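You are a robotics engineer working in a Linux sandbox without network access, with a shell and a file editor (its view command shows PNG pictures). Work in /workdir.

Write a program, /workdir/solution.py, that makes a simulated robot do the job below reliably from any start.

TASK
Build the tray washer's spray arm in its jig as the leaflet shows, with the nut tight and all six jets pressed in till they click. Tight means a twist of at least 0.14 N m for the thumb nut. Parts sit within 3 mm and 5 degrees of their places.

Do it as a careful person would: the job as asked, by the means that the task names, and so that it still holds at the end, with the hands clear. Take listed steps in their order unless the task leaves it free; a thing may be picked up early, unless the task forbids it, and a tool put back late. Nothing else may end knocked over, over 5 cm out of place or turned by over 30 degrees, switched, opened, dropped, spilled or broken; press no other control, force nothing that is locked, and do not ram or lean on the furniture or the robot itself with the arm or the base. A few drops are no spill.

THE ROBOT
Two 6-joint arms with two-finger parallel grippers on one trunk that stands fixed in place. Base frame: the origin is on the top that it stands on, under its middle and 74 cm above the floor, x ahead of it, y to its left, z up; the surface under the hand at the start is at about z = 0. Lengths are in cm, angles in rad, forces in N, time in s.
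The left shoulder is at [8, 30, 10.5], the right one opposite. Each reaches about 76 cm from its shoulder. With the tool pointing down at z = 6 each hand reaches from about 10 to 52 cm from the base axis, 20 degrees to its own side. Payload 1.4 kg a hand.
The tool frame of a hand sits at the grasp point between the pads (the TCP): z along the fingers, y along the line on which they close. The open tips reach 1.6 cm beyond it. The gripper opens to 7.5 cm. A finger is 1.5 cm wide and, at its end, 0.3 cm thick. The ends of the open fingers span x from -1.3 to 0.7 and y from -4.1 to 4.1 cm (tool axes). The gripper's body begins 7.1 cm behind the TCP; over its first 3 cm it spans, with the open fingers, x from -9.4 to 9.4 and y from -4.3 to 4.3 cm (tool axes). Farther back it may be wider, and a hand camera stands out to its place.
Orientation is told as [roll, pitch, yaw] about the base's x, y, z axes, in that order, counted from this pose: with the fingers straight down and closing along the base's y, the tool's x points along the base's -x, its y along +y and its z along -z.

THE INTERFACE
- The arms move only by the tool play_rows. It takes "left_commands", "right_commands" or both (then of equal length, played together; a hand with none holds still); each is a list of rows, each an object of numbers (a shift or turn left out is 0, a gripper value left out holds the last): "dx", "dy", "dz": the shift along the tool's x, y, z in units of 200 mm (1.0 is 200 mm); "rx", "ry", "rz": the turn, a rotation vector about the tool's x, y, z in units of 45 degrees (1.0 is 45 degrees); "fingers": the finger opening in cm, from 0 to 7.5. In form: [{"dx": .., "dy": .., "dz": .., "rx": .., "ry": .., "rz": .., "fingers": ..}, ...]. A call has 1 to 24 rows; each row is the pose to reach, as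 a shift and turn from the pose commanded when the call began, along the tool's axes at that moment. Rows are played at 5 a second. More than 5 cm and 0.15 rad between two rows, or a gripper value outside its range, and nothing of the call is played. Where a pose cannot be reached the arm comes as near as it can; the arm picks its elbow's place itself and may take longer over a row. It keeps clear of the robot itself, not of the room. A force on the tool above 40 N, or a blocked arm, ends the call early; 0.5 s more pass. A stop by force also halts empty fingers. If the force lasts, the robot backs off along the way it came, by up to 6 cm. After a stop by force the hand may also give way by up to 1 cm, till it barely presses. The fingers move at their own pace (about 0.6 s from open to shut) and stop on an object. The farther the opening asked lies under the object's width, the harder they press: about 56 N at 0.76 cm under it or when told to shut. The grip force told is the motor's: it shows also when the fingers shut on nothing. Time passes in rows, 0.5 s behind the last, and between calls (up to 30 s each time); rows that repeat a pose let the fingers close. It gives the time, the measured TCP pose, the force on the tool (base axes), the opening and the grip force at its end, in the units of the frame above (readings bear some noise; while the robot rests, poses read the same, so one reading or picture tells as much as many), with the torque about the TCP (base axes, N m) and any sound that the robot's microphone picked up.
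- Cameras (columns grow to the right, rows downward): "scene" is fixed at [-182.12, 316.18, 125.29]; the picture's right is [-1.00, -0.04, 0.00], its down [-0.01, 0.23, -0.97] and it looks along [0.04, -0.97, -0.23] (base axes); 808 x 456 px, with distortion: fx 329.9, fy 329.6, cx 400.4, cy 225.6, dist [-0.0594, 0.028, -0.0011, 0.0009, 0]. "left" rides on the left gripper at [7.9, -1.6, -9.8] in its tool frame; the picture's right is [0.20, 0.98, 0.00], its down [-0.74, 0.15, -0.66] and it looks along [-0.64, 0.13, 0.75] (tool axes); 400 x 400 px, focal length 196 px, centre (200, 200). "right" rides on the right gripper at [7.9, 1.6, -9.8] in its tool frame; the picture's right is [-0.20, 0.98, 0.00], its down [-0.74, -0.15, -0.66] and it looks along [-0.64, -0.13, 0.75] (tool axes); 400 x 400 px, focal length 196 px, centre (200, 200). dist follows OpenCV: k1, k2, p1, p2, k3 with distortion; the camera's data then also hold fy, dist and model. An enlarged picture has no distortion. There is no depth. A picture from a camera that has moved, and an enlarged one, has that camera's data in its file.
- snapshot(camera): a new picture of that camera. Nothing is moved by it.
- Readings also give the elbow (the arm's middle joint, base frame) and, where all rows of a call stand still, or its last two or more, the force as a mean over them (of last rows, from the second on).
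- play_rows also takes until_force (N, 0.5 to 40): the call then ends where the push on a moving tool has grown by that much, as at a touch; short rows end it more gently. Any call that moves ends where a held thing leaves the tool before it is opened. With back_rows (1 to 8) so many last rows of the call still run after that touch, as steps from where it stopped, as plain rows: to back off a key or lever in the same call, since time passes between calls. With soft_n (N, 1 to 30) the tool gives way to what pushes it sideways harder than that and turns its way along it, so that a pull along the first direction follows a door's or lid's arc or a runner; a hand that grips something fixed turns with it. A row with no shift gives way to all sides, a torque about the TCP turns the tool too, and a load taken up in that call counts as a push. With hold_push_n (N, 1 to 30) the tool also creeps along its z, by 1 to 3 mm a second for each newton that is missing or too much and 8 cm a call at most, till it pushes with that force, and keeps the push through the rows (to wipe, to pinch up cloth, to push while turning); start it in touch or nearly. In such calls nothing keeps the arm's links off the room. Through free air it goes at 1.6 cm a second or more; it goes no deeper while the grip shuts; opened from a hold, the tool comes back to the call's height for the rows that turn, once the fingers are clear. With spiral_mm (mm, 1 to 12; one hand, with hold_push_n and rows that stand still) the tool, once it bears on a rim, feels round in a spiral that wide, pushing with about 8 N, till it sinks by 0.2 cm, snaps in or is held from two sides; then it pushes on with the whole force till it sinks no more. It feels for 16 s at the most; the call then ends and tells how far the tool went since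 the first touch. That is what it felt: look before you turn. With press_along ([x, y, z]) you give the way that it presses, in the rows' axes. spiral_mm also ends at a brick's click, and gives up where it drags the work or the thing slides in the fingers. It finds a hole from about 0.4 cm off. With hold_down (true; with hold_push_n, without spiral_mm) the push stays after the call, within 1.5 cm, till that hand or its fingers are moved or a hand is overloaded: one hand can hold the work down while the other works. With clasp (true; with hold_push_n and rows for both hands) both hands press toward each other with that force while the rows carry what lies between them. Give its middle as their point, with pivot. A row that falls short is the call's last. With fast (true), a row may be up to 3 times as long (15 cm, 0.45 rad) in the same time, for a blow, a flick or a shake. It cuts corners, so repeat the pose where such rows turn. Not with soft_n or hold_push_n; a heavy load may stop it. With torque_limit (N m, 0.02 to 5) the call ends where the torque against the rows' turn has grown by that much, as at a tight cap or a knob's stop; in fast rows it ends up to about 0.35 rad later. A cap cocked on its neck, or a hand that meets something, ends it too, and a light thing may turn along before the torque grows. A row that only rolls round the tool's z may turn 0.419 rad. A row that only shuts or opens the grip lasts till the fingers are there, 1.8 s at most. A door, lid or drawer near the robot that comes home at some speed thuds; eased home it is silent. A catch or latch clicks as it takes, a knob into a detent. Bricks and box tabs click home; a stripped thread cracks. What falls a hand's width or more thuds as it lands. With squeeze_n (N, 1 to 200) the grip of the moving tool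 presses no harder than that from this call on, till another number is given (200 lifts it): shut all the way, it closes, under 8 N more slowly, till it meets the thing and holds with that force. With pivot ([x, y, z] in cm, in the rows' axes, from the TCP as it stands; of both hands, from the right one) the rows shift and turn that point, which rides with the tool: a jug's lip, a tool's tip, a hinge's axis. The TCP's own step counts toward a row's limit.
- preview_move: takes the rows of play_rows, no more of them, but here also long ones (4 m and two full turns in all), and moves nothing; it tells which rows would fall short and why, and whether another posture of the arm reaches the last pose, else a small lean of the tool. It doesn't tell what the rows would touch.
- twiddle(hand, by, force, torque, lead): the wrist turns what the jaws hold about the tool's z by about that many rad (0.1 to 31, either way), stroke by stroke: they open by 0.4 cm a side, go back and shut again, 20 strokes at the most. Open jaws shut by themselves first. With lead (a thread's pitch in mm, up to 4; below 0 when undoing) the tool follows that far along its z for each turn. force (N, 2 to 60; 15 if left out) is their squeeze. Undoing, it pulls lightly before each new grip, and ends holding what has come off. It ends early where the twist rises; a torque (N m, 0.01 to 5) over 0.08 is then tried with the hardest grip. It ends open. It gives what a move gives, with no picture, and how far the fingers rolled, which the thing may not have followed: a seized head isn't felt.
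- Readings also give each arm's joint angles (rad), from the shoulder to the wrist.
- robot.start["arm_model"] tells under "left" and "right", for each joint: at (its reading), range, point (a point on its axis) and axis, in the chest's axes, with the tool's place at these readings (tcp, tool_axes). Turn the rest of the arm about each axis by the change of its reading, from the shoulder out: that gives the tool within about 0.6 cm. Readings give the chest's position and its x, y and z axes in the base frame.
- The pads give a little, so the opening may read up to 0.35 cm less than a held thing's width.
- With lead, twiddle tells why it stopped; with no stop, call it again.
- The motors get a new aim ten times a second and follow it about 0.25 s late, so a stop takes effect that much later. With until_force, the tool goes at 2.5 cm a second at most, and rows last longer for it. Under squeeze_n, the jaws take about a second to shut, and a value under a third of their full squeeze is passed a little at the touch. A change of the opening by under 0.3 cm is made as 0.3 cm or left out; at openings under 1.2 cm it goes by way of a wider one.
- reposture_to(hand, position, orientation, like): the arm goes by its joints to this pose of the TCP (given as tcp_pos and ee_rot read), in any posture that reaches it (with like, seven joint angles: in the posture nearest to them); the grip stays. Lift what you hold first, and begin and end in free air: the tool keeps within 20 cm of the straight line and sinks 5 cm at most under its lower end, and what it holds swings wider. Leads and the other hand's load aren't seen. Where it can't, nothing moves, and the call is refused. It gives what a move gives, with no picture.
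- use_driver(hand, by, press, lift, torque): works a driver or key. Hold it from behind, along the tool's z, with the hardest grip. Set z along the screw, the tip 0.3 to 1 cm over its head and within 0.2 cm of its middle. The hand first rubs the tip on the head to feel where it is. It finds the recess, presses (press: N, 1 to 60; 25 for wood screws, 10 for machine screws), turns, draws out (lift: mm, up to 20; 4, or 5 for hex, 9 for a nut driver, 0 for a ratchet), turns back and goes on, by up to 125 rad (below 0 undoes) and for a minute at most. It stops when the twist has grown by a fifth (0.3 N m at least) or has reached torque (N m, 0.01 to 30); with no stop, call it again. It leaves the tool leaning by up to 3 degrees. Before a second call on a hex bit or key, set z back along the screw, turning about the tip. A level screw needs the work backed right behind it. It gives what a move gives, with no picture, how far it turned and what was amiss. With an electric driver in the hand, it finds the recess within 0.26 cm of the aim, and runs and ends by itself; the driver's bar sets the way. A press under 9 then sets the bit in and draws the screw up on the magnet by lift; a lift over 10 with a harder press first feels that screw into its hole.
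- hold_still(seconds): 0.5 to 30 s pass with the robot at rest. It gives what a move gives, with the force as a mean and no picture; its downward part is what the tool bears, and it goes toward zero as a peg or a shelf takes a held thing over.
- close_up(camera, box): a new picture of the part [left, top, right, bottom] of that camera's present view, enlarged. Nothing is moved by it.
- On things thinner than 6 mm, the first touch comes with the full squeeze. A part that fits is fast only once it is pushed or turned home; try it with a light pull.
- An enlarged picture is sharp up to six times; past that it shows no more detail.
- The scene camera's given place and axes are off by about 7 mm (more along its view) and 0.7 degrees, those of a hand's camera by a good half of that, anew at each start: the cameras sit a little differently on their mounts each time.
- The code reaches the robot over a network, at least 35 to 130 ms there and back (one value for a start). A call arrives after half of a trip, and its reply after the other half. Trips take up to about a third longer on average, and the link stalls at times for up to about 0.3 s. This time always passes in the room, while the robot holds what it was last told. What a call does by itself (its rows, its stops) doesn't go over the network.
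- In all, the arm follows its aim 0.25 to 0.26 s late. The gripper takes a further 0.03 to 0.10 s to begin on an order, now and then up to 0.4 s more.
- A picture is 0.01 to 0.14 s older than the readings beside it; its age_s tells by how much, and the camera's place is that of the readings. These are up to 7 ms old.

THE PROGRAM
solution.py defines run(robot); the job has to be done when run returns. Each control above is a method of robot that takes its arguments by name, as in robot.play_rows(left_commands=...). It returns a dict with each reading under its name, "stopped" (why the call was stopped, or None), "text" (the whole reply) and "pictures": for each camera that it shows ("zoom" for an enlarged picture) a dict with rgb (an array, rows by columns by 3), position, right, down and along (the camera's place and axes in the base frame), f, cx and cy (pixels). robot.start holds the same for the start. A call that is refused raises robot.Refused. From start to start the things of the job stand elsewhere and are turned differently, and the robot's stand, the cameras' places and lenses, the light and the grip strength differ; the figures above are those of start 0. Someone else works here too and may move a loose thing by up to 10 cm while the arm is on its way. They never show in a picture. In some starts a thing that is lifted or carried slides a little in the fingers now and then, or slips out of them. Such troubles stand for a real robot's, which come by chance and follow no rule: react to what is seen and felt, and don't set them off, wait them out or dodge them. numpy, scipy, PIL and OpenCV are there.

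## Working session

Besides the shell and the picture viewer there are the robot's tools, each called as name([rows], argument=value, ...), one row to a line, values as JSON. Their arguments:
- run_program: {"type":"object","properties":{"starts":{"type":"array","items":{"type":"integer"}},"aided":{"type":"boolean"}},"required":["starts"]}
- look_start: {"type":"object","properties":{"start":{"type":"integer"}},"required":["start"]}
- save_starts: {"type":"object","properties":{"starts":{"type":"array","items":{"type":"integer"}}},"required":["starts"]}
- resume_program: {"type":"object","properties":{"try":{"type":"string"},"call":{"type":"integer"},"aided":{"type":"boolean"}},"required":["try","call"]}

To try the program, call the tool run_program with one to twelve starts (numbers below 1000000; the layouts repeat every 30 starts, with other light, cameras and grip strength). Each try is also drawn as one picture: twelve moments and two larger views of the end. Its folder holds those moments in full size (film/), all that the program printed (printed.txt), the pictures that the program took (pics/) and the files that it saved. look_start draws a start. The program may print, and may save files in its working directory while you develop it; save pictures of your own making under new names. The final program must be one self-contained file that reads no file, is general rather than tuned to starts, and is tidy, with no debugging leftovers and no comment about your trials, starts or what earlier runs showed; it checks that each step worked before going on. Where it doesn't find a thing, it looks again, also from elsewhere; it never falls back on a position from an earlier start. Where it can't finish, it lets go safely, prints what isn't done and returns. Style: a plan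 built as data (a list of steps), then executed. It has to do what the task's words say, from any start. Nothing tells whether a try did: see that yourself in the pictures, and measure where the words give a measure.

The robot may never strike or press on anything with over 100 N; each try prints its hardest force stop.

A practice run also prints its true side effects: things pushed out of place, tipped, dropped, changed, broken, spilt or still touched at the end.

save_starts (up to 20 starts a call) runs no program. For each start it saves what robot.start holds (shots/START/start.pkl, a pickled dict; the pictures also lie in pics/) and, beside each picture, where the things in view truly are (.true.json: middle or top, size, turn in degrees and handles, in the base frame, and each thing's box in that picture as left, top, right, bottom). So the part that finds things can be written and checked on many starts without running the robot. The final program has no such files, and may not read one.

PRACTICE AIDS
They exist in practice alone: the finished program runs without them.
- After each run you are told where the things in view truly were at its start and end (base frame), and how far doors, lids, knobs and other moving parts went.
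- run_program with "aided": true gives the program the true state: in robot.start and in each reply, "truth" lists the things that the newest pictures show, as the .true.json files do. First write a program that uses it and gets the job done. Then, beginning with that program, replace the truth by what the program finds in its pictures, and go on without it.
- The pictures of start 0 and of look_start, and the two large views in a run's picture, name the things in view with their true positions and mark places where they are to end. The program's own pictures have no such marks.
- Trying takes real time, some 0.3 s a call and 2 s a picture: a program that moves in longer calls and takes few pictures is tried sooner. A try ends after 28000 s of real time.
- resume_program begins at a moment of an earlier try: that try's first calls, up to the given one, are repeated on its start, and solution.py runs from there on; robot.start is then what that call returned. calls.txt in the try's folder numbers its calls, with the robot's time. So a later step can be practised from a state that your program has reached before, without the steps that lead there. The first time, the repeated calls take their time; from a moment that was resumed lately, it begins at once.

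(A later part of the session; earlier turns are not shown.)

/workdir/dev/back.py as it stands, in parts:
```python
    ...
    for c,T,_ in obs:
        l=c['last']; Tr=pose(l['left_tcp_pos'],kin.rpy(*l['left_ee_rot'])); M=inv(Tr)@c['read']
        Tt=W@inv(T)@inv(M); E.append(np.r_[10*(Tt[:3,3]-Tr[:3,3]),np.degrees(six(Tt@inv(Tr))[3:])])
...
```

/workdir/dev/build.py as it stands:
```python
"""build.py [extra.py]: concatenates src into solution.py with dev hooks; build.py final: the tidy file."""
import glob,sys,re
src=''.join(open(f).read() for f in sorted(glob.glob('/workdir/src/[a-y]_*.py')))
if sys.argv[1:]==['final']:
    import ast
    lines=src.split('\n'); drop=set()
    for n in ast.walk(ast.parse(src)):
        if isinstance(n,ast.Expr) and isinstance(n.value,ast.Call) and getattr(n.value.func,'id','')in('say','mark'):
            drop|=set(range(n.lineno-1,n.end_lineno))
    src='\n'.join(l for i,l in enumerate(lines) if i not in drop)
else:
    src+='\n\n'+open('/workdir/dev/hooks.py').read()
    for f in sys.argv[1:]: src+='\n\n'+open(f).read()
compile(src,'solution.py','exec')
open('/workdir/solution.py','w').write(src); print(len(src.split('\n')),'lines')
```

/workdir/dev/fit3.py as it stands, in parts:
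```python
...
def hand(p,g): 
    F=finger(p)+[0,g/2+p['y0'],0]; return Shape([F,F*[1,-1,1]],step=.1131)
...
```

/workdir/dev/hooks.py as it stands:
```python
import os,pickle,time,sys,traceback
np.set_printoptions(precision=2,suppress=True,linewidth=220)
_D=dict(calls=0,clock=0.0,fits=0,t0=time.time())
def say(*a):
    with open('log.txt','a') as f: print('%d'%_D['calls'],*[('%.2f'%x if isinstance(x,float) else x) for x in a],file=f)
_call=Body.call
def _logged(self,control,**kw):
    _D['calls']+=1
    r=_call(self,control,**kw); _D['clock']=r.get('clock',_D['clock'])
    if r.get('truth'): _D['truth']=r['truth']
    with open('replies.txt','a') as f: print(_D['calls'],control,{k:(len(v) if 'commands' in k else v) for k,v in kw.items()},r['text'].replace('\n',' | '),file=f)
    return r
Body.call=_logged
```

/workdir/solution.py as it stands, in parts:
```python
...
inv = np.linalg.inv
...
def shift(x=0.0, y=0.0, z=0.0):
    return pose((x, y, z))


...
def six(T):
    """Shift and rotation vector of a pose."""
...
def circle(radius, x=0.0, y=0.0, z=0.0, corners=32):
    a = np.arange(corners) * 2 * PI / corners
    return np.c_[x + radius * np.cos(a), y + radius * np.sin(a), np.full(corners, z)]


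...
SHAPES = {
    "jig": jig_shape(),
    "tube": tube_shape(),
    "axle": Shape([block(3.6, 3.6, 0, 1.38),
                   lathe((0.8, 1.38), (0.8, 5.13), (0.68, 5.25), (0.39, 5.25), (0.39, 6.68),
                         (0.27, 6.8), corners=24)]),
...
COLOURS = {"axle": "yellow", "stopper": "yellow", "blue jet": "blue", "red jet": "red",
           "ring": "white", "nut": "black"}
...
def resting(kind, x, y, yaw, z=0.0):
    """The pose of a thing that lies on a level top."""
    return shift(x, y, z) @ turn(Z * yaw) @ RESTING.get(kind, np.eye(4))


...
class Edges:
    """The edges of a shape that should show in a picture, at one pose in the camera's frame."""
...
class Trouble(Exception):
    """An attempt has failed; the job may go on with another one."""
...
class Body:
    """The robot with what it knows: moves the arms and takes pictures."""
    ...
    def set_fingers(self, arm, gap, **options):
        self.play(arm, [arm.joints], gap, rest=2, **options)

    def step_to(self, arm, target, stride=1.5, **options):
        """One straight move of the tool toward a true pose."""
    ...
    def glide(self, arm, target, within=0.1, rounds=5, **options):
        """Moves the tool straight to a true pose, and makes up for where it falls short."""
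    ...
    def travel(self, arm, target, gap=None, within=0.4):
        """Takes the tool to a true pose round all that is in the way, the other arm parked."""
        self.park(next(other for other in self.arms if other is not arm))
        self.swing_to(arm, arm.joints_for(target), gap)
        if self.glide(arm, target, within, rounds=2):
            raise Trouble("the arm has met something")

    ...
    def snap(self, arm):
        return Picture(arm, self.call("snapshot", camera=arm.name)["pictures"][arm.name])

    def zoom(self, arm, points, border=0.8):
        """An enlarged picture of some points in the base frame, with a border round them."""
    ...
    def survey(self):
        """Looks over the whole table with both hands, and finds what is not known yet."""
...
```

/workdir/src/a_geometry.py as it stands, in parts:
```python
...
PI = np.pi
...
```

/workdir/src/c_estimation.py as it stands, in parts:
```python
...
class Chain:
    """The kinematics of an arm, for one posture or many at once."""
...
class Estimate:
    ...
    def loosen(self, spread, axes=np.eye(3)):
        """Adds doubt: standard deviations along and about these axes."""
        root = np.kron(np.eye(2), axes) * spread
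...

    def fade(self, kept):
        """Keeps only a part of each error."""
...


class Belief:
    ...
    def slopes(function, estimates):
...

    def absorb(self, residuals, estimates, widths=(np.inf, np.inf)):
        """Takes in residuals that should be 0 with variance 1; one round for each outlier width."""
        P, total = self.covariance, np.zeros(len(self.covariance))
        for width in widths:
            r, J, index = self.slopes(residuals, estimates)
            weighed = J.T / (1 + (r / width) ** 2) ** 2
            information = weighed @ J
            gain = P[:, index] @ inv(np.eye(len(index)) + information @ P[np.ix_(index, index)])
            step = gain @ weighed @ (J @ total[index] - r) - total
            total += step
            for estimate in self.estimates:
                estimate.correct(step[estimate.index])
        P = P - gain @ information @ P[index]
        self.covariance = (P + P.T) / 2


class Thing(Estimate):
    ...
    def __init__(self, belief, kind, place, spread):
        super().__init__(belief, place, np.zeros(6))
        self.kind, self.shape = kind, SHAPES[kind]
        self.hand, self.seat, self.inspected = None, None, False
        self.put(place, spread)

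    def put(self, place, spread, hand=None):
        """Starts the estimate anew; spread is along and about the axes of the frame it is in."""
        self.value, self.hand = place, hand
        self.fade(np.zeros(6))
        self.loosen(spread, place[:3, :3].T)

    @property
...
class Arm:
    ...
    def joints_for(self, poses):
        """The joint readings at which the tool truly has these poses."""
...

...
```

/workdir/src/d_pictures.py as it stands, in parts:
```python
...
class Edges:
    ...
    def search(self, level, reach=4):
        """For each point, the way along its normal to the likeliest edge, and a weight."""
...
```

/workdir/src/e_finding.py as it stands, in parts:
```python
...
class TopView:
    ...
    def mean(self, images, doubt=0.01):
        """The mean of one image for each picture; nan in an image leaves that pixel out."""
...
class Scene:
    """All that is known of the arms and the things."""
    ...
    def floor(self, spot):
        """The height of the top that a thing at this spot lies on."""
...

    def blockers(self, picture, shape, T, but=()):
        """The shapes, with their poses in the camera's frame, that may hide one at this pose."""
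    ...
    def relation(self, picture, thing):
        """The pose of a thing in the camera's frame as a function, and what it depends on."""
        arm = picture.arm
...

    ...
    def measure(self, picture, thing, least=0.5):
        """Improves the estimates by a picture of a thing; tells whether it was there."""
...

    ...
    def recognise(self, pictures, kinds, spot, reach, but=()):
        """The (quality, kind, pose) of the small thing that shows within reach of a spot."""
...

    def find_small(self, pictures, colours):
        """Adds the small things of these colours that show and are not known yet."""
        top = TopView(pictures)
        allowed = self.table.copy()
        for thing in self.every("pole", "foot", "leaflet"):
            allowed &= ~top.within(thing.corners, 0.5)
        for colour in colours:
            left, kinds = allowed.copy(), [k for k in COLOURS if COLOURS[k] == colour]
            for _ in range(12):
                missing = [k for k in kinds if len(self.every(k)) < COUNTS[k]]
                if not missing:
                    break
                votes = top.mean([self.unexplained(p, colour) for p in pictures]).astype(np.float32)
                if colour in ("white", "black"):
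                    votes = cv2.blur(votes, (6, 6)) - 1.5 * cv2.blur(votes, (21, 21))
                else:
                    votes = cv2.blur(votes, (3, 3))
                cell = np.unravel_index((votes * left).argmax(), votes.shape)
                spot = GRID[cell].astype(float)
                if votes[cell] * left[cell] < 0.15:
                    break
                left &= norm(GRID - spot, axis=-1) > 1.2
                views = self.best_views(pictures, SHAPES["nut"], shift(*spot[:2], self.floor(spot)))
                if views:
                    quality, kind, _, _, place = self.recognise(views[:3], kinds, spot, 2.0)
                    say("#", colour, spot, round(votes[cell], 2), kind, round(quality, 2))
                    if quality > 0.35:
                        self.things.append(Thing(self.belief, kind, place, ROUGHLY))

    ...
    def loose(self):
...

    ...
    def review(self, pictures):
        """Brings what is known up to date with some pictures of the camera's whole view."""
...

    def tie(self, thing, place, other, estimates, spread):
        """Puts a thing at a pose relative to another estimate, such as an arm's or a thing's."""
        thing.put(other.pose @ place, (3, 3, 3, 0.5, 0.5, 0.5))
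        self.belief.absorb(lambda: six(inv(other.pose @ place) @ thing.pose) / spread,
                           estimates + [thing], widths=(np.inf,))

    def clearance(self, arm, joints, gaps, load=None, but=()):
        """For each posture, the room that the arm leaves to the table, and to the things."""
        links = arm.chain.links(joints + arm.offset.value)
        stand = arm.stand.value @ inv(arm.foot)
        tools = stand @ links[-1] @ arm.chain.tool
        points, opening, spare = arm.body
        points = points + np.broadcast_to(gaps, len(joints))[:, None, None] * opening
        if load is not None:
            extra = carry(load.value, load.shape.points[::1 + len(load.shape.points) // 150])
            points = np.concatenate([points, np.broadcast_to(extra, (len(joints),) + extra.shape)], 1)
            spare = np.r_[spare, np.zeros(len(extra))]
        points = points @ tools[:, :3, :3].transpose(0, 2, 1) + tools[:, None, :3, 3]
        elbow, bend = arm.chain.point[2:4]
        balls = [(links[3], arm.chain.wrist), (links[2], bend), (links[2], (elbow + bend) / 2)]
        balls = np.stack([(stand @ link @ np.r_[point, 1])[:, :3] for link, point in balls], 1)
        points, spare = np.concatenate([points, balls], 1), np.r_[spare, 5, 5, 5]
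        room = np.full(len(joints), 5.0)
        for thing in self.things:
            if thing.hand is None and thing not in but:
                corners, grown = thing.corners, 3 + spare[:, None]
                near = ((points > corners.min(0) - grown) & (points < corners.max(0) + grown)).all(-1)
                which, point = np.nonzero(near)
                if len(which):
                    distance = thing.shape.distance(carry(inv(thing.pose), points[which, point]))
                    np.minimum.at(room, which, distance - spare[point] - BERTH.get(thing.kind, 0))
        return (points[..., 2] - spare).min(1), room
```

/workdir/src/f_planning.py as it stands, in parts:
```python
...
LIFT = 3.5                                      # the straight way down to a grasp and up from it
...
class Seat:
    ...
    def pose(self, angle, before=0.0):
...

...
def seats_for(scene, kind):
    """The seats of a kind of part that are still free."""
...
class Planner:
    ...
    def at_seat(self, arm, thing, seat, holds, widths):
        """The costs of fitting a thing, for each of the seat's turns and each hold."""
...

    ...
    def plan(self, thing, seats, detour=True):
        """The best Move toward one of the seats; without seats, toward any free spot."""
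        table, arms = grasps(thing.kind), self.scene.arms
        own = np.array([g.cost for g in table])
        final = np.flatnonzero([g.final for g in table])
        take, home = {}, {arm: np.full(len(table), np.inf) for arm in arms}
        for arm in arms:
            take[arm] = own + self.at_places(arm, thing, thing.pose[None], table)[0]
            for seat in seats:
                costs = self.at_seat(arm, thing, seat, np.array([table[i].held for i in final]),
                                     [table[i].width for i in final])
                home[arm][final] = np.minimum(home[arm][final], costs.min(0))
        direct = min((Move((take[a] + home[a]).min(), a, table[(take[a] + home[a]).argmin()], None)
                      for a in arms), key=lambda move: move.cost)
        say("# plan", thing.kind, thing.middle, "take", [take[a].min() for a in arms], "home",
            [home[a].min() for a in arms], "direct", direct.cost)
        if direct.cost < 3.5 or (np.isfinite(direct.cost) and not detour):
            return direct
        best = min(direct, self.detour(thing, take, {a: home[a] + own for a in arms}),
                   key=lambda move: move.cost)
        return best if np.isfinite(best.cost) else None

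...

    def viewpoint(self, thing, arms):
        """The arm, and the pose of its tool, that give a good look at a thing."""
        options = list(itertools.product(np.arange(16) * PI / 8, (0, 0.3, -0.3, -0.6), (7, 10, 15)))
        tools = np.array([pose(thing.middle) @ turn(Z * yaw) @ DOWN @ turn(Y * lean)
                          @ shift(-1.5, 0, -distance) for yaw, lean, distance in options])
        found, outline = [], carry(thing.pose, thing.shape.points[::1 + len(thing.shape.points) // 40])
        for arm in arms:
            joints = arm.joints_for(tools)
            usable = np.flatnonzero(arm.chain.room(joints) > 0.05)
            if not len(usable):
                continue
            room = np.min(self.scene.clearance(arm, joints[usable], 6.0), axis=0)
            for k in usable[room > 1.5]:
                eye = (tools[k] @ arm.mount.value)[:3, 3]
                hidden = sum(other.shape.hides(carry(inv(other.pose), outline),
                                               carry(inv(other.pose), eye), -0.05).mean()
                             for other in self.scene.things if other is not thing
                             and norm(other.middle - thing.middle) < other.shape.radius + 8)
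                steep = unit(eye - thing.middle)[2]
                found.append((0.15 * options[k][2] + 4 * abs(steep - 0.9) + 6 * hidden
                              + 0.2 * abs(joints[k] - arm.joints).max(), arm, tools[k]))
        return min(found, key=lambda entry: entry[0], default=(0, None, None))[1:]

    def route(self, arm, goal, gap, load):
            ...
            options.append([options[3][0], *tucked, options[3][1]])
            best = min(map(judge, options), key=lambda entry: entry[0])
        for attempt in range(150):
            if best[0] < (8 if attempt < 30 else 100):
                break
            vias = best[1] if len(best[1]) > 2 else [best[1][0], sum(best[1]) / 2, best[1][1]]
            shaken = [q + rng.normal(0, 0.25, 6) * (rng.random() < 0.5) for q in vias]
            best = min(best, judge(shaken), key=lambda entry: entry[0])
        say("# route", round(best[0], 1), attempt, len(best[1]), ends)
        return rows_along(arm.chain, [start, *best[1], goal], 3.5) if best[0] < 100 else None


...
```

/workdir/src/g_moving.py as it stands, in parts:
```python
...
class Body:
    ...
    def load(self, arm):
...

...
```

```bash
cd /workdir && sed -n '58,86p' runs/015_start0/replies.txt | sed 's/.*left_tcp_pos: //; s/left_ft_torque.*left_joint angles//; s/| left_elbow.*//; s/left_ee_rot//; s/left_force//'; python - <<'EOF'
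import pickle,numpy as np
np.set_printoptions(precision=4,suppress=True,linewidth=200)
log=pickle.load(open('/workdir/runs/013_start5/log.pkl','rb'))
print(log[1][2].keys())
print(log[1][2]['left_tcp_pos'],log[1][2]['right_tcp_pos'],log[1][2]['right_ee_rot'])
for n,kw,r in log:
    if n=='snapshot': print({k:v for k,v in r['pictures']['left'].items() if k!='rgb'})
EOF
```

```text
[37.81, 25.2, 10.95] | : [0.014, 0.003, 0.002] | : [-1.6, 0.3, -0.1] | : [0.138, 0.365, 0.0, 1.454, 1.326, 1.583, 0.14] 
[37.84, 25.15, 10.94] | : [0.012, 0.002, 0.0] | : [-2.0, 0.6, -1.5] | : [0.138, 0.365, 0.0, 1.454, 1.326, 1.583, 0.138] 
[37.95, 25.12, 11.01] | : [0.007, -0.002, 0.002] | : [-1.3, 0.3, -1.5] | : [0.136, 0.365, 0.0, 1.45, 1.326, 1.578, 0.138] 
[37.98, 25.11, 11.03] | : [0.003, -0.004, 0.004] | : [4.1, -1.1, 2.0] | : [0.134, 0.365, 0.0, 1.45, 1.325, 1.574, 0.138] 
[37.94, 24.97, 11.02] | : [0.0, 0.0, 0.0] | : [-1.0, 0.1, -1.4] | : [0.138, 0.365, 0.0, 1.45, 1.325, 1.571, 0.138] 
[37.92, 24.88, 11.01] | : [-0.005, 0.0, 0.0] | : [-1.1, 0.0, 0.5] | : [0.138, 0.365, 0.0, 1.45, 1.325, 1.566, 0.138] 
[37.91, 24.73, 11.03] | : [-0.014, 0.0, 0.0] | : [1.0, 0.3, 0.2] | : [0.138, 0.365, 0.0, 1.45, 1.325, 1.557, 0.138] 
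[37.91, 24.75, 11.03] | : [-0.012, 0.0, 0.0] | : [0.8, -0.5, -0.5] | : [0.138, 0.365, 0.0, 1.45, 1.325, 1.559, 0.138] 
[37.9, 24.81, 11.04] | : [-0.009, 0.0, 0.0] | : [0.0, 0.0, 0.0] | : [0.138, 0.365, 0.0, 1.45, 1.325, 1.562, 0.138] 
[37.92, 24.9, 11.01] | : [-0.009, 0.0, 0.002] | : [0.1, -0.5, 0.5] | : [0.136, 0.365, 0.0, 1.45, 1.325, 1.562, 0.138] 
[37.96, 25.0, 11.03] | : [0.0, -0.002, 0.0] | : [0.4, -1.1, 0.6] | : [0.138, 0.365, 0.0, 1.45, 1.325, 1.573, 0.136] 
[37.96, 25.1, 11.01] | : [0.005, -0.002, 0.0] | : [0.2, 0.4, -0.4] | : [0.136, 0.365, 0.0, 1.45, 1.325, 1.576, 0.136] 
[37.95, 25.18, 11.02] | : [0.009, -0.002, 0.0] | : [0.2, -0.6, -0.1] | : [0.136, 0.365, 0.0, 1.45, 1.325, 1.58, 0.136] 
[37.95, 25.04, 11.02] | : [0.003, -0.002, 0.0] | : [0.7, -1.3, 0.0] | : [0.138, 0.365, 0.0, 1.45, 1.325, 1.574, 0.138] 
[37.95, 24.95, 11.02] | : [0.004, -0.002, 0.014] | : [0.3, -0.2, -0.7] | : [0.138, 0.365, 0.0, 1.45, 1.325, 1.574, 0.152] 
[37.95, 24.95, 11.02] | : [0.004, -0.002, 0.014] | : [-0.4, -0.1, 0.2] | : [0.138, 0.365, 0.0, 1.45, 1.325, 1.574, 0.152] 
[37.94, 24.98, 11.02] | : [0.0, 0.0, 0.007] | : [-1.6, 0.5, -1.3] | : [0.136, 0.365, 0.0, 1.45, 1.325, 1.571, 0.143] 
[37.95, 24.96, 11.02] | : [0.0, -0.002, 0.002] | : [-0.1, -0.2, 0.4] | : [0.138, 0.365, 0.0, 1.45, 1.325, 1.571, 0.138] 
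[37.95, 24.96, 11.02] | : [0.0, -0.002, 0.002] | : [-0.4, 1.5, 0.2] | : [0.138, 0.365, 0.0, 1.45, 1.325, 1.571, 0.138] 
[37.94, 25.05, 11.02] | : [0.0, -0.002, -0.005] | : [0.8, 0.2, 0.2] | : [0.136, 0.365, 0.0, 1.45, 1.325, 1.571, 0.131] 
[37.94, 25.03, 11.02] | : [0.0, -0.002, -0.011] | : [0.2, 0.3, -0.4] | : [0.138, 0.365, 0.0, 1.45, 1.325, 1.571, 0.127] 
[37.94, 25.03, 11.02] | : [0.0, -0.002, -0.011] | : [0.1, -0.6, 0.2] | : [0.138, 0.365, 0.0, 1.45, 1.325, 1.571, 0.127] 
[37.94, 25.03, 11.02] | : [0.0, -0.002, -0.011] | : [0.0, -0.2, -0.2] | : [0.138, 0.365, 0.0, 1.45, 1.325, 1.571, 0.127] 
[37.94, 25.03, 11.02] | : [0.0, -0.002, -0.005] | : [0.8, 0.1, 0.7] | : [0.136, 0.365, 0.0, 1.45, 1.325, 1.571, 0.133] 
[37.96, 24.97, 11.0] | : [0.0, -0.002, 0.001] | : [0.4, -0.8, 0.3] | : [0.138, 0.365, 0.0, 1.45, 1.325, 1.571, 0.138] 
[37.96, 24.95, 11.0] | : [0.0, -0.001, 0.005] | : [1.1, 0.3, 0.5] | : [0.138, 0.365, 0.0, 1.45, 1.323, 1.571, 0.143] 
[37.95, 24.91, 11.02] | : [0.0, -0.002, 0.016] | : [0.4, 0.1, 0.5] | : [0.136, 0.365, 0.0, 1.45, 1.323, 1.571, 0.154] 
[37.94, 24.94, 11.01] | : [0.0, -0.002, 0.005] | : [0.5, -0.9, 0.7] | : [0.138, 0.365, 0.0, 1.45, 1.323, 1.571, 0.143] 
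[37.94, 24.94, 11.01] | : [0.0, -0.002, 0.005] | : [1.0, 0.9, 0.5] | : [0.138, 0.365, 0.0, 1.452, 1.323, 1.571, 0.143] 
dict_keys(['stopped', 'text', 'clock', 'left_tcp_pos', 'left_ee_rot', 'left_force', 'left_mean force', 'left_ft_torque', 'left_finger_gap', 'left_finger_force', 'left_joint angles', 'left_elbow', 'right_tcp_pos', 'right_ee_rot', 'right_force', 'right_mean force', 'right_ft_torque', 'right_finger_gap', 'right_finger_force', 'right_joint angles', 'right_elbow', "right joints allow a turn about the tool's z of", 'chest position', 'chest axes', 'pictures'])
[39.62, 29.66, 11.81] [27.66, -6.21, 16.09] [0.005, -0.248, 0.993]
{'position': array([15.4 , 30.18, 24.29]), 'right': array([ 0.817 ,  0.567 , -0.1049]), 'down': array([ 0.2583, -0.1972,  0.9457]), 'along': array([ 0.5156, -0.7997, -0.3075]), 'f': 196.3, 'cx': 200.0, 'cy': 200.0, 'age_s': 0.05}
```

```bash
cd /workdir && cat > /tmp/t8.py <<'EOF'
exec(open('/workdir/dev/lib.py').read())
import re
Q=[];C=[]
for r in sorted(glob.glob('/workdir/runs/011_start*')):
    S,A,P,Zs,truth=load(r); Q+=[p.joints for p in P]
Q=np.array(Q)
for r in ('015_start0','015_start5'):
    for l in open('/workdir/runs/'+r+'/replies.txt'):
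        for h in('left','right'): C.append(eval(re.search(h+r'_joint angles: (\[.*?\])',l).group(1)))
C=np.array(C)[:,Chain.USED]
for name,D in(('fine',Q),('coarse',C)):
  for j in range(6):
    per=np.linspace(.0012,.004,20000); v=np.unique(D[:,j].round(6)); s=abs(np.exp(2j*PI*v[:,None]/per).mean(0))
    print(name,j,len(v),per[s.argmax()].round(6),s.max().round(2))
print(np.unique(C[:,0]))
EOF
python /tmp/t8.py
```

```text
fine 0 192 0.003129 0.23
fine 1 192 0.003225 0.18
fine 2 192 0.001691 0.15
fine 3 192 0.002876 0.13
fine 4 191 0.001953 0.1
fine 5 191 0.001991 0.14
coarse 0 18 0.002339 0.62
coarse 1 22 0.002403 0.52
coarse 2 27 0.002336 0.61
coarse 3 35 0.002341 0.54
coarse 4 18 0.001754 0.57
coarse 5 28 0.002341 0.53
[-0.01 -0.01 -0.01 -0.   -0.    0.    0.    0.    0.01  0.01  0.13  0.13  0.13  0.14  0.14  0.14  0.14  0.14]
```

```bash
cd /workdir && cat > /tmp/t8.py <<'EOF'
exec(open('/workdir/dev/lib.py').read())
np.set_printoptions(precision=4)
G=[]
for r in sorted(glob.glob('/workdir/runs/011_start*')):
    S,A,P,Zs,truth=load(r)
    for a in S.arms: G.append(np.array([p.joints for p in P if p.arm is a]))
per=np.linspace(.0012,.004,60000)
for j in range(6):
    s=np.mean([abs(np.exp(2j*PI*g[:,j,None]/per).mean(0)) for g in G],0); print(j,per[s.argmax()].round(7),s.max().round(2),np.median(s).round(2))
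o=pickle.load(open('runs/015_start5/dead.pkl','rb'))
for k in (84,98,112): print((np.cumsum([x[3] for x in o[k:k+14]],0)*1000).T.round(1))
EOF
python /tmp/t8.py
```

```text
0 0.0026172 0.37 0.26
1 0.0012054 0.36 0.24
2 0.0014638 0.34 0.25
3 0.0019234 0.34 0.26
4 0.0029738 0.32 0.26
5 0.002008 0.31 0.25
[[  4.5   3.8   1.7  -0.6  -3.3  -6.   -8.6  -7.5  -6.2  -2.9   0.3   1.7   4.8  -0.1]
 [ -4.5  -4.5  -4.7  -3.8  -9.8 -10.6  -9.   -9.4  -9.8 -10.5 -10.8  -9.9  -8.8  -9. ]
 [ 12.9  12.9  15.4  14.   19.3  20.8  18.7  18.8  19.7  22.5  22.9  21.   19.8  17.1]
 [ -9.4  -9.4 -11.8 -11.1 -14.5 -15.1 -14.7 -14.4 -14.9 -18.  -17.2 -16.1 -14.  -16.2]
 [ -0.3  -0.1  -1.1  -0.2  -1.1  -1.5   0.3   0.8  -1.6   1.    0.1  -0.2   1.3   1.9]
 [  1.3   1.6  -0.2  -2.3  -0.2  -0.9  -1.4  -0.5  -1.1   1.9   2.    1.5   2.5   1.6]]
[[-0.1 -0.4  0.2 -0.6 -0.4 -0.7 -0.7  0.4 -0.3 -0.3 -0.   0.1  0.4  0.4]
 [ 1.   1.   2.3  2.   0.2  0.5 -0.2 -0.2 -2.2 -1.8 -1.4  2.1  2.2  1.1]
 [ 3.4  3.  -3.6 -6.  -1.7 -2.6 -8.3 -8.3 -1.9 -2.4  3.4  2.3  1.9 -0.3]
 [-1.4 -1.   3.3  6.  -0.6  2.1  6.5  6.5  0.1  0.2 -6.  -1.4 -1.  -0.9]
 [ 1.   0.9  1.6  1.3  1.8  1.7  1.7  2.2  1.4  1.4  1.5  1.1  0.3  0.3]
 [-1.9 -2.1 -0.7 -1.4 -0.4 -0.6 -0.6  0.3 -1.1 -1.1 -0.9 -1.6 -3.1 -3.1]]
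[[ 0.3 -0.8  0.3  0.3  0.3 -0.8 -0.  -1.4 -0.6 -1.1  1.1 -1.1 -0.6 -1.6]
 [-1.6 -0.5 -1.8 -1.4 -3.3 -2.9 -2.6 -2.6 -2.6 -2.6 -2.6 -2.3 -2.2 -3.1]
 [ 4.8  2.3  3.6  3.1  5.7 -3.4 -3.  -3.  -3.  -3.   6.4  5.5  9.8  7.7]
 [ 3.9  7.2  3.2  3.3  0.6  2.3  1.6  1.6  1.6  1.6 -0.8 -1.2  2.4  0.5]
 [ 0.1 -0.4  0.1  0.1  0.1  0.6  0.9  0.3  0.7  0.4  0.5  0.4  0.7  0.2]
 [ 0.2 -0.7  0.2  0.2  0.2  1.   1.7  0.6  1.3  0.8  0.9  0.8  1.3  0.3]]
```

```bash
cd /workdir && sed -n '1,44p' runs/015_start0/replies.txt | sed 's/.*left_tcp_pos: //; s/left_force.*left_joint angles//; s/| left_elbow.*//; s/left_ee_rot//; s/[][,|:]//g' | paste - - 
```

```text
37.98 24.99 10.92   -0.007 0.011 0.0   0.133 0.377 0.0 1.44 1.333 1.564 0.133 	37.92 24.76 10.9   -0.002 0.009 -0.009   0.145 0.375 0.0 1.442 1.332 1.569 0.134 
37.84 24.78 10.88   0.0 0.01 -0.009   0.145 0.375 0.0 1.445 1.333 1.569 0.134 	37.9 24.87 10.9   0.0 0.009 -0.004   0.14 0.374 0.0 1.445 1.332 1.569 0.136 
37.92 24.92 10.9   0.0 0.009 -0.002   0.14 0.374 0.0 1.445 1.332 1.569 0.136 	37.91 25.0 10.89   0.0 0.008 0.0   0.136 0.374 0.0 1.445 1.332 1.569 0.136 
37.94 25.14 10.89   0.0 0.009 0.005   0.131 0.374 0.0 1.445 1.332 1.569 0.136 	37.94 25.19 10.88   0.0 0.009 0.005   0.131 0.374 0.0 1.445 1.332 1.569 0.136 
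37.94 25.15 10.88   0.0 0.009 0.005   0.131 0.374 0.0 1.445 1.332 1.569 0.136 	37.91 25.07 10.91   0.0 0.009 0.003   0.133 0.374 0.0 1.445 1.332 1.569 0.138 
37.9 25.03 10.91   0.0 0.009 0.003   0.134 0.374 0.0 1.445 1.332 1.569 0.138 	37.9 24.95 10.91   0.0 0.008 -0.002   0.138 0.372 0.0 1.447 1.33 1.569 0.136 
37.9 24.95 10.91   0.0 0.008 -0.002   0.138 0.372 0.0 1.447 1.33 1.569 0.136 	37.85 24.79 10.88   0.0 0.009 -0.005   0.143 0.372 0.0 1.447 1.33 1.569 0.138 
37.9 24.92 10.92   -0.001 0.007 -0.004   0.138 0.372 0.0 1.447 1.328 1.569 0.136 	37.91 24.91 10.83   -0.001 0.007 -0.004   0.14 0.372 0.0 1.449 1.326 1.569 0.136 
37.9 24.93 10.83   -0.001 0.007 -0.004   0.138 0.372 0.0 1.449 1.326 1.569 0.134 	37.94 24.95 10.89   -0.002 0.005 -0.003   0.138 0.372 0.0 1.447 1.328 1.569 0.134 
37.96 24.91 10.89   -0.002 0.002 -0.004   0.138 0.37 0.0 1.449 1.325 1.569 0.134 	37.96 24.94 10.9   -0.002 0.004 -0.004   0.138 0.37 0.0 1.449 1.326 1.569 0.134 
37.91 24.91 10.91   -0.002 0.005 -0.005   0.14 0.37 0.0 1.449 1.328 1.569 0.134 	38.0 24.9 11.16   -0.001 -0.007 -0.003   0.14 0.361 0.0 1.449 1.325 1.569 0.134 
37.92 24.98 11.13   -0.003 -0.002 0.0   0.136 0.363 0.0 1.449 1.328 1.569 0.136 	37.95 24.93 11.13   -0.002 -0.005 -0.002   0.138 0.363 0.0 1.449 1.326 1.569 0.136 
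37.96 24.96 11.1   -0.002 -0.005 0.0   0.138 0.363 0.0 1.449 1.325 1.569 0.136 	37.94 24.94 11.05   -0.002 0.0 -0.002   0.138 0.365 0.0 1.45 1.326 1.569 0.136 
37.96 24.98 11.04   -0.002 -0.001 0.0   0.136 0.365 0.0 1.45 1.325 1.569 0.136 	37.94 24.96 10.91   -0.002 0.002 -0.002   0.136 0.368 0.0 1.45 1.325 1.569 0.136 
37.92 24.97 10.96   -0.002 0.003 -0.002   0.136 0.368 0.0 1.449 1.328 1.569 0.136 	37.84 25.01 10.83   -0.002 0.007 -0.002   0.136 0.368 0.0 1.456 1.325 1.569 0.134 
37.78 24.99 10.83   -0.002 0.009 -0.002   0.136 0.368 0.0 1.456 1.326 1.569 0.134 	37.82 24.97 10.83   -0.002 0.005 -0.004   0.138 0.368 0.0 1.456 1.325 1.569 0.134 
37.83 24.95 10.86   -0.002 0.005 -0.004   0.138 0.368 0.0 1.454 1.325 1.569 0.134 	37.99 24.94 10.99   -0.002 0.0 -0.003   0.138 0.368 0.0 1.447 1.326 1.569 0.134 
38.08 24.98 11.04   -0.002 -0.003 -0.001   0.136 0.368 0.0 1.443 1.325 1.569 0.134 	38.08 24.93 11.04   -0.002 -0.005 -0.003   0.138 0.368 0.0 1.445 1.325 1.569 0.134 
38.09 24.9 11.05   -0.002 -0.005 -0.003   0.138 0.368 0.0 1.445 1.323 1.569 0.134 	38.08 24.94 11.01   -0.002 -0.005 -0.001   0.138 0.368 0.0 1.445 1.323 1.569 0.134 
37.93 24.95 10.9   -0.002 0.0 -0.003   0.138 0.368 0.0 1.452 1.323 1.569 0.134 	37.95 24.95 10.91   -0.002 0.0 -0.003   0.138 0.367 0.0 1.452 1.321 1.569 0.134 
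37.78 24.99 10.88   -0.002 0.007 -0.004   0.136 0.367 0.0 1.456 1.325 1.569 0.134 	37.73 25.02 10.8   -0.002 0.009 -0.004   0.136 0.367 0.0 1.459 1.325 1.569 0.133 
37.82 24.98 10.88   -0.002 0.005 -0.003   0.138 0.367 0.0 1.456 1.325 1.569 0.134 	37.5 25.05 10.97   0.0 0.018 -0.002   0.136 0.367 0.0 1.454 1.34 1.569 0.134 
```

```bash
cd /workdir
python - <<'EOF'
import re
p='/workdir/src/c_estimation.py'; s=open(p).read()
s=s.replace('''    def absorb(self, residuals, estimates, widths''','''    def recast(self, estimate, relation, estimates):
        """Makes an estimate the pose that depends on some estimates, with their errors."""
        value = relation()
        _, J, index = self.slopes(lambda: six(inv(value) @ relation()), estimates)
        rows = J @ self.covariance[index]
        rows[:, estimate.index] = rows[:, index] @ J.T
        self.covariance[estimate.index], self.covariance[:, estimate.index] = rows, rows.T
        estimate.value = value

    def absorb(self, residuals, estimates, widths''')
s=s.replace('''    def put(self, place, spread, hand=None):
        """Starts the estimate anew; spread is along and about the axes of the frame it is in."""
        self.value, self.hand = place, hand
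        self.fade(np.zeros(6))
        self.loosen(spread, place[:3, :3].T)
''','''    def put(self, place, spread):
        """Starts the estimate anew."""
        self.value = place
        self.fade(np.zeros(6))
        self.stir(spread)

    def stir(self, spread):
        """Adds doubt along and about the axes of the frame that the estimate is in."""
        self.loosen(spread, self.value[:3, :3].T)

    def pass_to(self, hand):
        """Takes the estimate into the frame of a hand, or with None back to the base frame."""
        self.belief.recast(self, lambda: inv(hand.pose) @ self.pose if hand else self.pose,
                           (hand or self.hand).estimates + [self])
        self.hand = hand
''')
open(p,'w').write(s)
p='/workdir/src/e_finding.py'; s=open(p).read()
a=s.index('    def tie(self'); b=s.index('    def clearance')
s=s[:a]+s[b:]
open(p,'w').write(s)
EOF
cat > src/h_handling.py <<'EOF'


# ------------------------------------------------------------------------------------------------
# Handling the parts
# ------------------------------------------------------------------------------------------------

class Hands(Body):
    """What the robot can do with a single part."""

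    def look(self, arm, thing):
        """Measures a thing in an enlarged picture; tells whether it is where it was expected."""
        if thing.kind == "tube":
            return self.scene.measure(self.snap(arm), thing)
        return self.scene.measure(self.zoom(arm, thing.corners), thing)

    def inspect(self, thing):
        """Takes a close look at how a loose thing lies."""
        scene = self.scene
        arm, tool = self.planner.viewpoint(thing)
        if arm is None:
            raise Trouble(f"no hand can look at the {thing.kind}")
        self.travel(arm, tool, 6.0)
        scene.review([self.snap(arm)])
        if thing not in scene.things:
            raise Trouble(f"the {thing.kind} has been moved")
        if thing.kind != "tube" and not scene.identify(self.zoom(arm, thing.corners, 1.8), thing):
            scene.things.remove(thing)
            raise Trouble(f"the {thing.kind} is not where it seemed to be")
        thing.inspected = True

    def pick(self, arm, thing, grasp):
        """Takes a thing from where it lies and lifts it."""
        def over(height):
            return shift(z=height) @ thing.pose @ grasp.tool

        self.travel(arm, over(LIFT), self.planner.opening(arm, thing, grasp))
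        if not self.look(arm, thing):
            thing.inspected = False
            raise Trouble(f"the {thing.kind} does not lie as expected")
        self.glide(arm, over(LIFT), 0.3)
        for height, within in ((1.6, 0.15), (0, 0.08)):
            if self.glide(arm, over(height), within, rounds=4, until_force=10):
                thing.inspected = False
                raise Trouble("the fingers have met something")
            self.look(arm, thing)
        self.glide(arm, over(0), 0.1, rounds=2)
        say("# at grasp", six(inv(over(0)) @ arm.pose))
        self.grip(arm, thing, grasp)
        self.glide(arm, shift(z=LIFT) @ arm.pose, 0.5, rounds=2)
        self.check_hold(arm, thing)

    def grip(self, arm, thing, grasp):
        """Shuts the fingers, which centres the thing between them."""
        thing.pass_to(arm)
        self.set_fingers(arm, 0)
        thing.stir((0.04, 0.6, 0.04, 0.08, 0.03, 0.4))
        self.scene.belief.absorb(lambda: six(thing.value @ grasp.held)[1::2] / (0.03, 0.015, 0.015),
                                 [thing])
        thing.width = grasp.width
        say("# grip", thing.kind, arm.gap, grasp.width, six(thing.value @ grasp.held))

    def check_hold(self, arm, thing):
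        """Makes sure that a thing is still in the fingers, and finds out how."""
        if abs(arm.gap + 0.15 - thing.width) > 0.4:
            raise Trouble(f"the {thing.kind} is not in the fingers as it should be")
        for spread in (0.02, 0.3):
            thing.stir(spread * np.array([1, 0.1, 1, 0.03, 0.7, 0.03]))
            if self.look(arm, thing):
                return
        raise Trouble(f"the {thing.kind} has turned in the fingers")

    def let_go(self, arm, thing, retreat):
        """Opens the fingers a little and takes the hand away."""
        thing.pass_to(None)
        self.set_fingers(arm, thing.width + 0.8)
        self.glide(arm, pose(retreat) @ arm.pose, 0.4, rounds=2)

    def advance(self, arm, tool, direction, end, force, steered=np.inf):
        """Moves in short steps along a line of poses, tool(way left), till the way left is down to
        an end or the push has grown by a force.  Beyond steered it no longer makes up for being
        led aside.  Gives the way left."""
        def left():
            return (tool(0) - arm.pose)[:3, 3] @ direction

        rest, lead = arm.force @ direction, 0.0
        while left() > end + 0.03 and rest - arm.force @ direction < force and lead < 0.6 + force / 6:
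            before = left()
            step = min(before - end + 0.08, 0.3 if before - steered > -0.6 else 0.6)
            target = tool(before - step) if before > steered else pose(step * direction) @ arm.pose
            stopped = self.step_to(arm, target)
            lead = max(lead + step - before + left(), 0)
            say("#  adv left %.2f lead %.2f" % (left(), lead), six(inv(tool(left())) @ arm.pose),
                arm.force)
            if stopped:
                break
        way = left()
        if lead > 0.3:
            self.step_to(arm, pose((0.2 - lead) * direction) @ arm.pose)
        return way

    def lay_down(self, arm, thing, place):
        """Lays a held thing on the table."""
        def tool(height):
            return shift(z=height) @ place @ inv(thing.value)

        self.travel(arm, tool(LIFT))
        self.check_hold(arm, thing)
        self.glide(arm, tool(0.6), 0.2, rounds=2)
        self.advance(arm, tool, -Z, -0.4, 4, steered=0.3)
        self.let_go(arm, thing, LIFT * Z)
        thing.put(place, (0.4, 0.4, 0.03, 0.01, 0.01, 0.1))
        thing.inspected = self.look(arm, thing)

    def sight(self, arm, thing, seat):
        """Measures a held thing and its seat in one picture."""
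        spots = [(seat.pose(0, before)[:3, 3] + 2.2 * side) for before in (0, seat.aim)
                 for side in (X, -X, Y, -Y)]
        picture = self.zoom(arm, np.vstack(spots + [thing.pose[:3, 3]]), 0.3)
        found = [self.scene.measure(picture, other)
                 for other in dict.fromkeys([thing, seat.base, seat.pivot])]
        return found[0] and any(found[1:])

    def insert(self, arm, thing, seat, angle):
        """Brings a held thing into its seat as far as it goes; gives the way that is left."""
        def tool(before):
            return seat.pose(angle, before) @ inv(thing.value)

        self.travel(arm, tool(seat.travel + 1.2))
        self.check_hold(arm, thing)
        self.scene.review([self.snap(arm)])
        for before in (seat.travel + 1.2, seat.travel + 0.5):
            self.glide(arm, tool(before), 0.15, rounds=3)
            self.sight(arm, thing, seat)
        self.glide(arm, tool(seat.travel + 0.25), 0.06)
        say("# aim", six(inv(tool(seat.travel + 0.25)) @ arm.pose), np.sqrt(np.diag(
            self.scene.belief.doubt(lambda: inv(seat.pose(angle)) @ thing.pose, arm.estimates + list(
                dict.fromkeys([thing, seat.base, seat.pivot]))))))
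        mark("aimed")
        return self.advance(arm, tool, seat.direction, -0.4, 8, steered=seat.aim - 0.1)
EOF
python - <<'EOF'
p='/workdir/src/e_finding.py'; s=open(p).read()
s=s.replace('''    def find_small(self''','''    def identify(self, picture, thing):
        """Finds anew how a small thing lies, and of which kind it is, from a close picture."""
        kinds = [kind for kind in COLOURS if COLOURS[kind] == COLOURS[thing.kind]]
        quality, kind, fitted, _, place = self.recognise([picture], kinds, thing.middle, 1.5, [thing])
        if quality < 0.5:
            return False
        thing.kind, thing.shape = kind, SHAPES[kind]
        seen = inv(picture.camera) @ fitted
        self.belief.recast(thing, lambda: picture.camera @ seen, picture.arm.estimates)
        thing.stir((0.3, 0.3, 0.3, 0.05, 0.05, 0.05))
        self.measure(picture, thing)
        self.settle(thing)
        return True

    def settle(self, thing):
        """Uses that a thing lies flat on its top, unless the pictures speak against it."""
        def lie():
            T = thing.pose @ inv(resting(thing.kind, 0, 0, 0))
            return np.r_[T[2, 3] - self.floor(thing.middle), T[2, :2]] / (0.03, 0.01, 0.01)

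        misses, J, index = self.belief.slopes(lie, [thing])
        doubt = J @ self.belief.covariance[np.ix_(index, index)] @ J.T + np.eye(3)
        say("# settle", thing.kind, misses * (0.03, 0.01, 0.01), misses @ inv(doubt) @ misses)
        if misses @ inv(doubt) @ misses < 12:
            self.belief.absorb(lie, [thing])

    def find_small(self''')
open(p,'w').write(s)
p='/workdir/src/f_planning.py'; s=open(p).read()
s=s.replace('def viewpoint(self, thing, arms):','def viewpoint(self, thing):').replace('''        for arm in arms:
            joints = arm.joints_for(tools)
            usable''','''        for arm in self.scene.arms:
            joints = arm.joints_for(tools)
            usable''')
s=s.replace('''    def viewpoint(self''','''    def opening(self, arm, thing, grasp):
        """The opening of the fingers that leaves the most room to a thing and its neighbours."""
        spare = np.arange(0.4, 2.1, 0.2)
        joints = np.tile(arm.joints_for(thing.pose @ grasp.tool), (len(spare), 1))
        room = self.scene.clearance(arm, joints, grasp.width + spare, but=[thing])[1]
        return min(grasp.width + spare[np.minimum(room + 0.1, spare / 2).argmax()], 7.5)

    def best_seat(self, arm, thing, seats):
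        """The (cost, seat, turn) at which a held thing is fitted best."""
        found = []
        for seat in seats:
            costs = self.at_seat(arm, thing, seat, inv(thing.value)[None], [thing.width])[:, 0]
            found.append((costs.min(), seat, seat.turns[costs.argmin()]))
        return min(found, key=lambda entry: entry[0])

    def viewpoint(self''')
s=s.replace('''        say("# route", round(best[0], 1), attempt, len(best[1]), ends)
''','''        say("# route", round(best[0], 1), attempt, len(best[1]), ends)
''')
open(p,'w').write(s)
p='/workdir/src/c_estimation.py'; s=open(p).read()
s=s.replace("self.hand, self.seat, self.inspected = None, None, False","self.hand, self.width, self.seat, self.inspected = None, None, None, False")
open(p,'w').write(s)
EOF
cat >> dev/hooks.py <<'EOF'
def _draw(p,items):
    im=(255*(p.rgb/255.)**.75).astype(np.uint8)
    for S,T,bl,col in items:
        for u in Edges(p,S,None,T,bl).pixels: cv2.circle(im,tuple(np.round(u).astype(int)),1 if p.f>300 else 0,col,-1)
    return im
_fit=Scene.fit
def _shown(self,picture,thing):
    f=_fit(self,picture,thing)
    if _D.get('live'):
        T=self.relation(picture,thing)[0](); d=six(inv(T)@f.pose)
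        say('   fit',thing.kind,'q %.2f ev %.0f/%.0f strain %.1f'%(f.quality,f.evidence,f.expected,getattr(f,'strain',-1)),np.r_[thing.pose[:3,:3]@d[:3],np.degrees(thing.pose[:3,:3]@d[3:])])
        os.makedirs('fits',exist_ok=True)
        if not hasattr(picture,'items'): picture.items=[]; picture.no=_D['calls']
        picture.items.append((thing.shape,f.pose,self.blockers(picture,thing.shape,T,[thing]),(0,255,0) if f.quality>.5 else (255,0,255)))
        cv2.imwrite('fits/%04d.jpg'%picture.no,_draw(picture,picture.items)[:,:,::-1])
    return f
Scene.fit=_shown
class _P(pickle.Pickler):
    def persistent_id(s,o):
        if isinstance(o,Shape): return next((k for k in SHAPES if SHAPES[k] is o),None)
        if o is _D['robot']: return 'robot'
        if isinstance(o,type) and o.__name__ in globals() and globals()[o.__name__] is o and o.__module__.startswith('<'): return 'class:'+o.__name__
class _U(pickle.Unpickler):
    def persistent_load(s,k): return _D.get('robot') if k=='robot' else globals()[k[6:]] if k.startswith('class:') else SHAPES[k]
def mark(name):
    say('MARK',name,'clock %.0f real %.0f'%(_D['clock'],time.time()-_D['t0']))
    os.makedirs('state',exist_ok=True); B=_D['body']
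    for a in B.arms: a.view.levels={}; a.view.__dict__.pop('items',None)
    with open('state/%d.pkl'%_D['calls'],'wb') as f: _P(f).dump(B)
def restore(robot,run,call):
    _D.update(robot=robot,calls=call,live=True)
    B=_D['body']=_U(open('/workdir/runs/%s/state/%d.pkl'%(run,call),'rb')).load(); return B
_init=Body.__init__
def _keep(self,robot):
    _D.update(robot=robot,body=self); _init(self,robot)
Body.__init__=_keep
_survey=Body.survey
def _survey2(self):
    _D['live']=False; _survey(self); _D['live']=True
Body.survey=_survey2
EOF
cat > /tmp/x2.py <<'EOF'
def dofit(B,kind):
    for _ in range(4):
        th=[t for t in B.scene.loose() if t.kind==kind][0]
        if not th.inspected: B.inspect(th)
        seats=seats_for(B.scene,kind); m=B.planner.plan(th,seats)
        B.pick(m.arm,th,m.grasp)
        if m.spot is not None: B.lay_down(m.arm,th,m.spot); continue
        c,seat,angle=B.planner.best_seat(m.arm,th,seats)
        left=B.insert(m.arm,th,seat,angle); say('LEFT',left)
        return m.arm,th,seat,angle
def run(robot):
    try:
        B=Hands(robot); B.survey(); mark('surveyed')
        for kind in ('axle','ring','tube'):
            arm,th,seat,angle=dofit(B,kind)
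            B.let_go(arm,th,-seat.direction*(seat.travel+1.5)); th.seat=seat; th.stir((.05,.05,.1,.02,.02,.02)); B.look(arm,th); say('seated',six(inv(seat.pose(angle))@th.pose)); mark(kind)
    except Exception: print(traceback.format_exc()[-600:])
EOF
python dev/build.py /tmp/x2.py
```

```text
1816 lines
```

run_program(starts=[0])

```text
start 0: the program ran to its end; ended at 187 s after 164 calls; force stops 0; side effects: spray tube is still touched; picture: runs/016_start0/film.png
truly, at the start (base frame, cm): spray tube middle [11.8, 1.8, 1.3], turned 87.0 degrees; end stopper middle [51.2, 44.3, 1.0], turned 132.0 degrees; end stopper middle [38.3, -16.0, 1.0], turned 174.0 degrees; thumb nut middle [44.9, -27.0, 0.8], turned 40.0 degrees; blue jet middle [38.9, 29.6, 1.0], turned -179.0 degrees; blue jet middle [35.2, 45.2, 1.0], turned -163.0 degrees; blue jet middle [34.9, 39.1, 1.0], turned -56.0 degrees; red jet middle [45.9, 37.0, 1.1], turned -100.0 degrees; jet holder middle [27.5, 40.0, 1.2], turned -90.0 degrees; leaflet middle [59.7, -0.3, 13.3], turned -91.0 degrees
truly, at the end (base frame, cm): brass axle middle [32.5, 9.0, 4.6], turned -90.0 degrees; bearing ring middle [39.2, 5.9, 0.6], turned -65.0 degrees; spray tube middle [11.9, 1.8, 4.3], turned 87.0 degrees; end stopper middle [38.3, -16.0, 1.0], turned 174.0 degrees; thumb nut middle [44.9, -27.0, 0.8], turned 40.0 degrees
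rm,th,seat,angle=dofit(B,kind)
                      ~~~~~^^^^^^^^
  File "solution.py", line 1807, in dofit
    left=B.insert(m.arm,th,seat,angle); say('LEFT',left)
  File "solution.py", line 1730, in insert
    self.travel(arm, tool(seat.travel + 1.2))
    ~~~~~~~~~~~^^^^^^^^^^^^^^^^^^^^^^^^^^^^^^
  File "solution.py", line 1535, in travel
    self.swing_to(arm, arm.joints_for(target), gap)
    ~~~~~~~~~~~~~^^^^^^^^^^^^^^^^^^^^^^^^^^^^^^^^^^
  File "solution.py", line 1542, in swing_to
    raise Trouble("there is no free way for the arm")
<run_path>.Trouble: there is no free way for the arm
```

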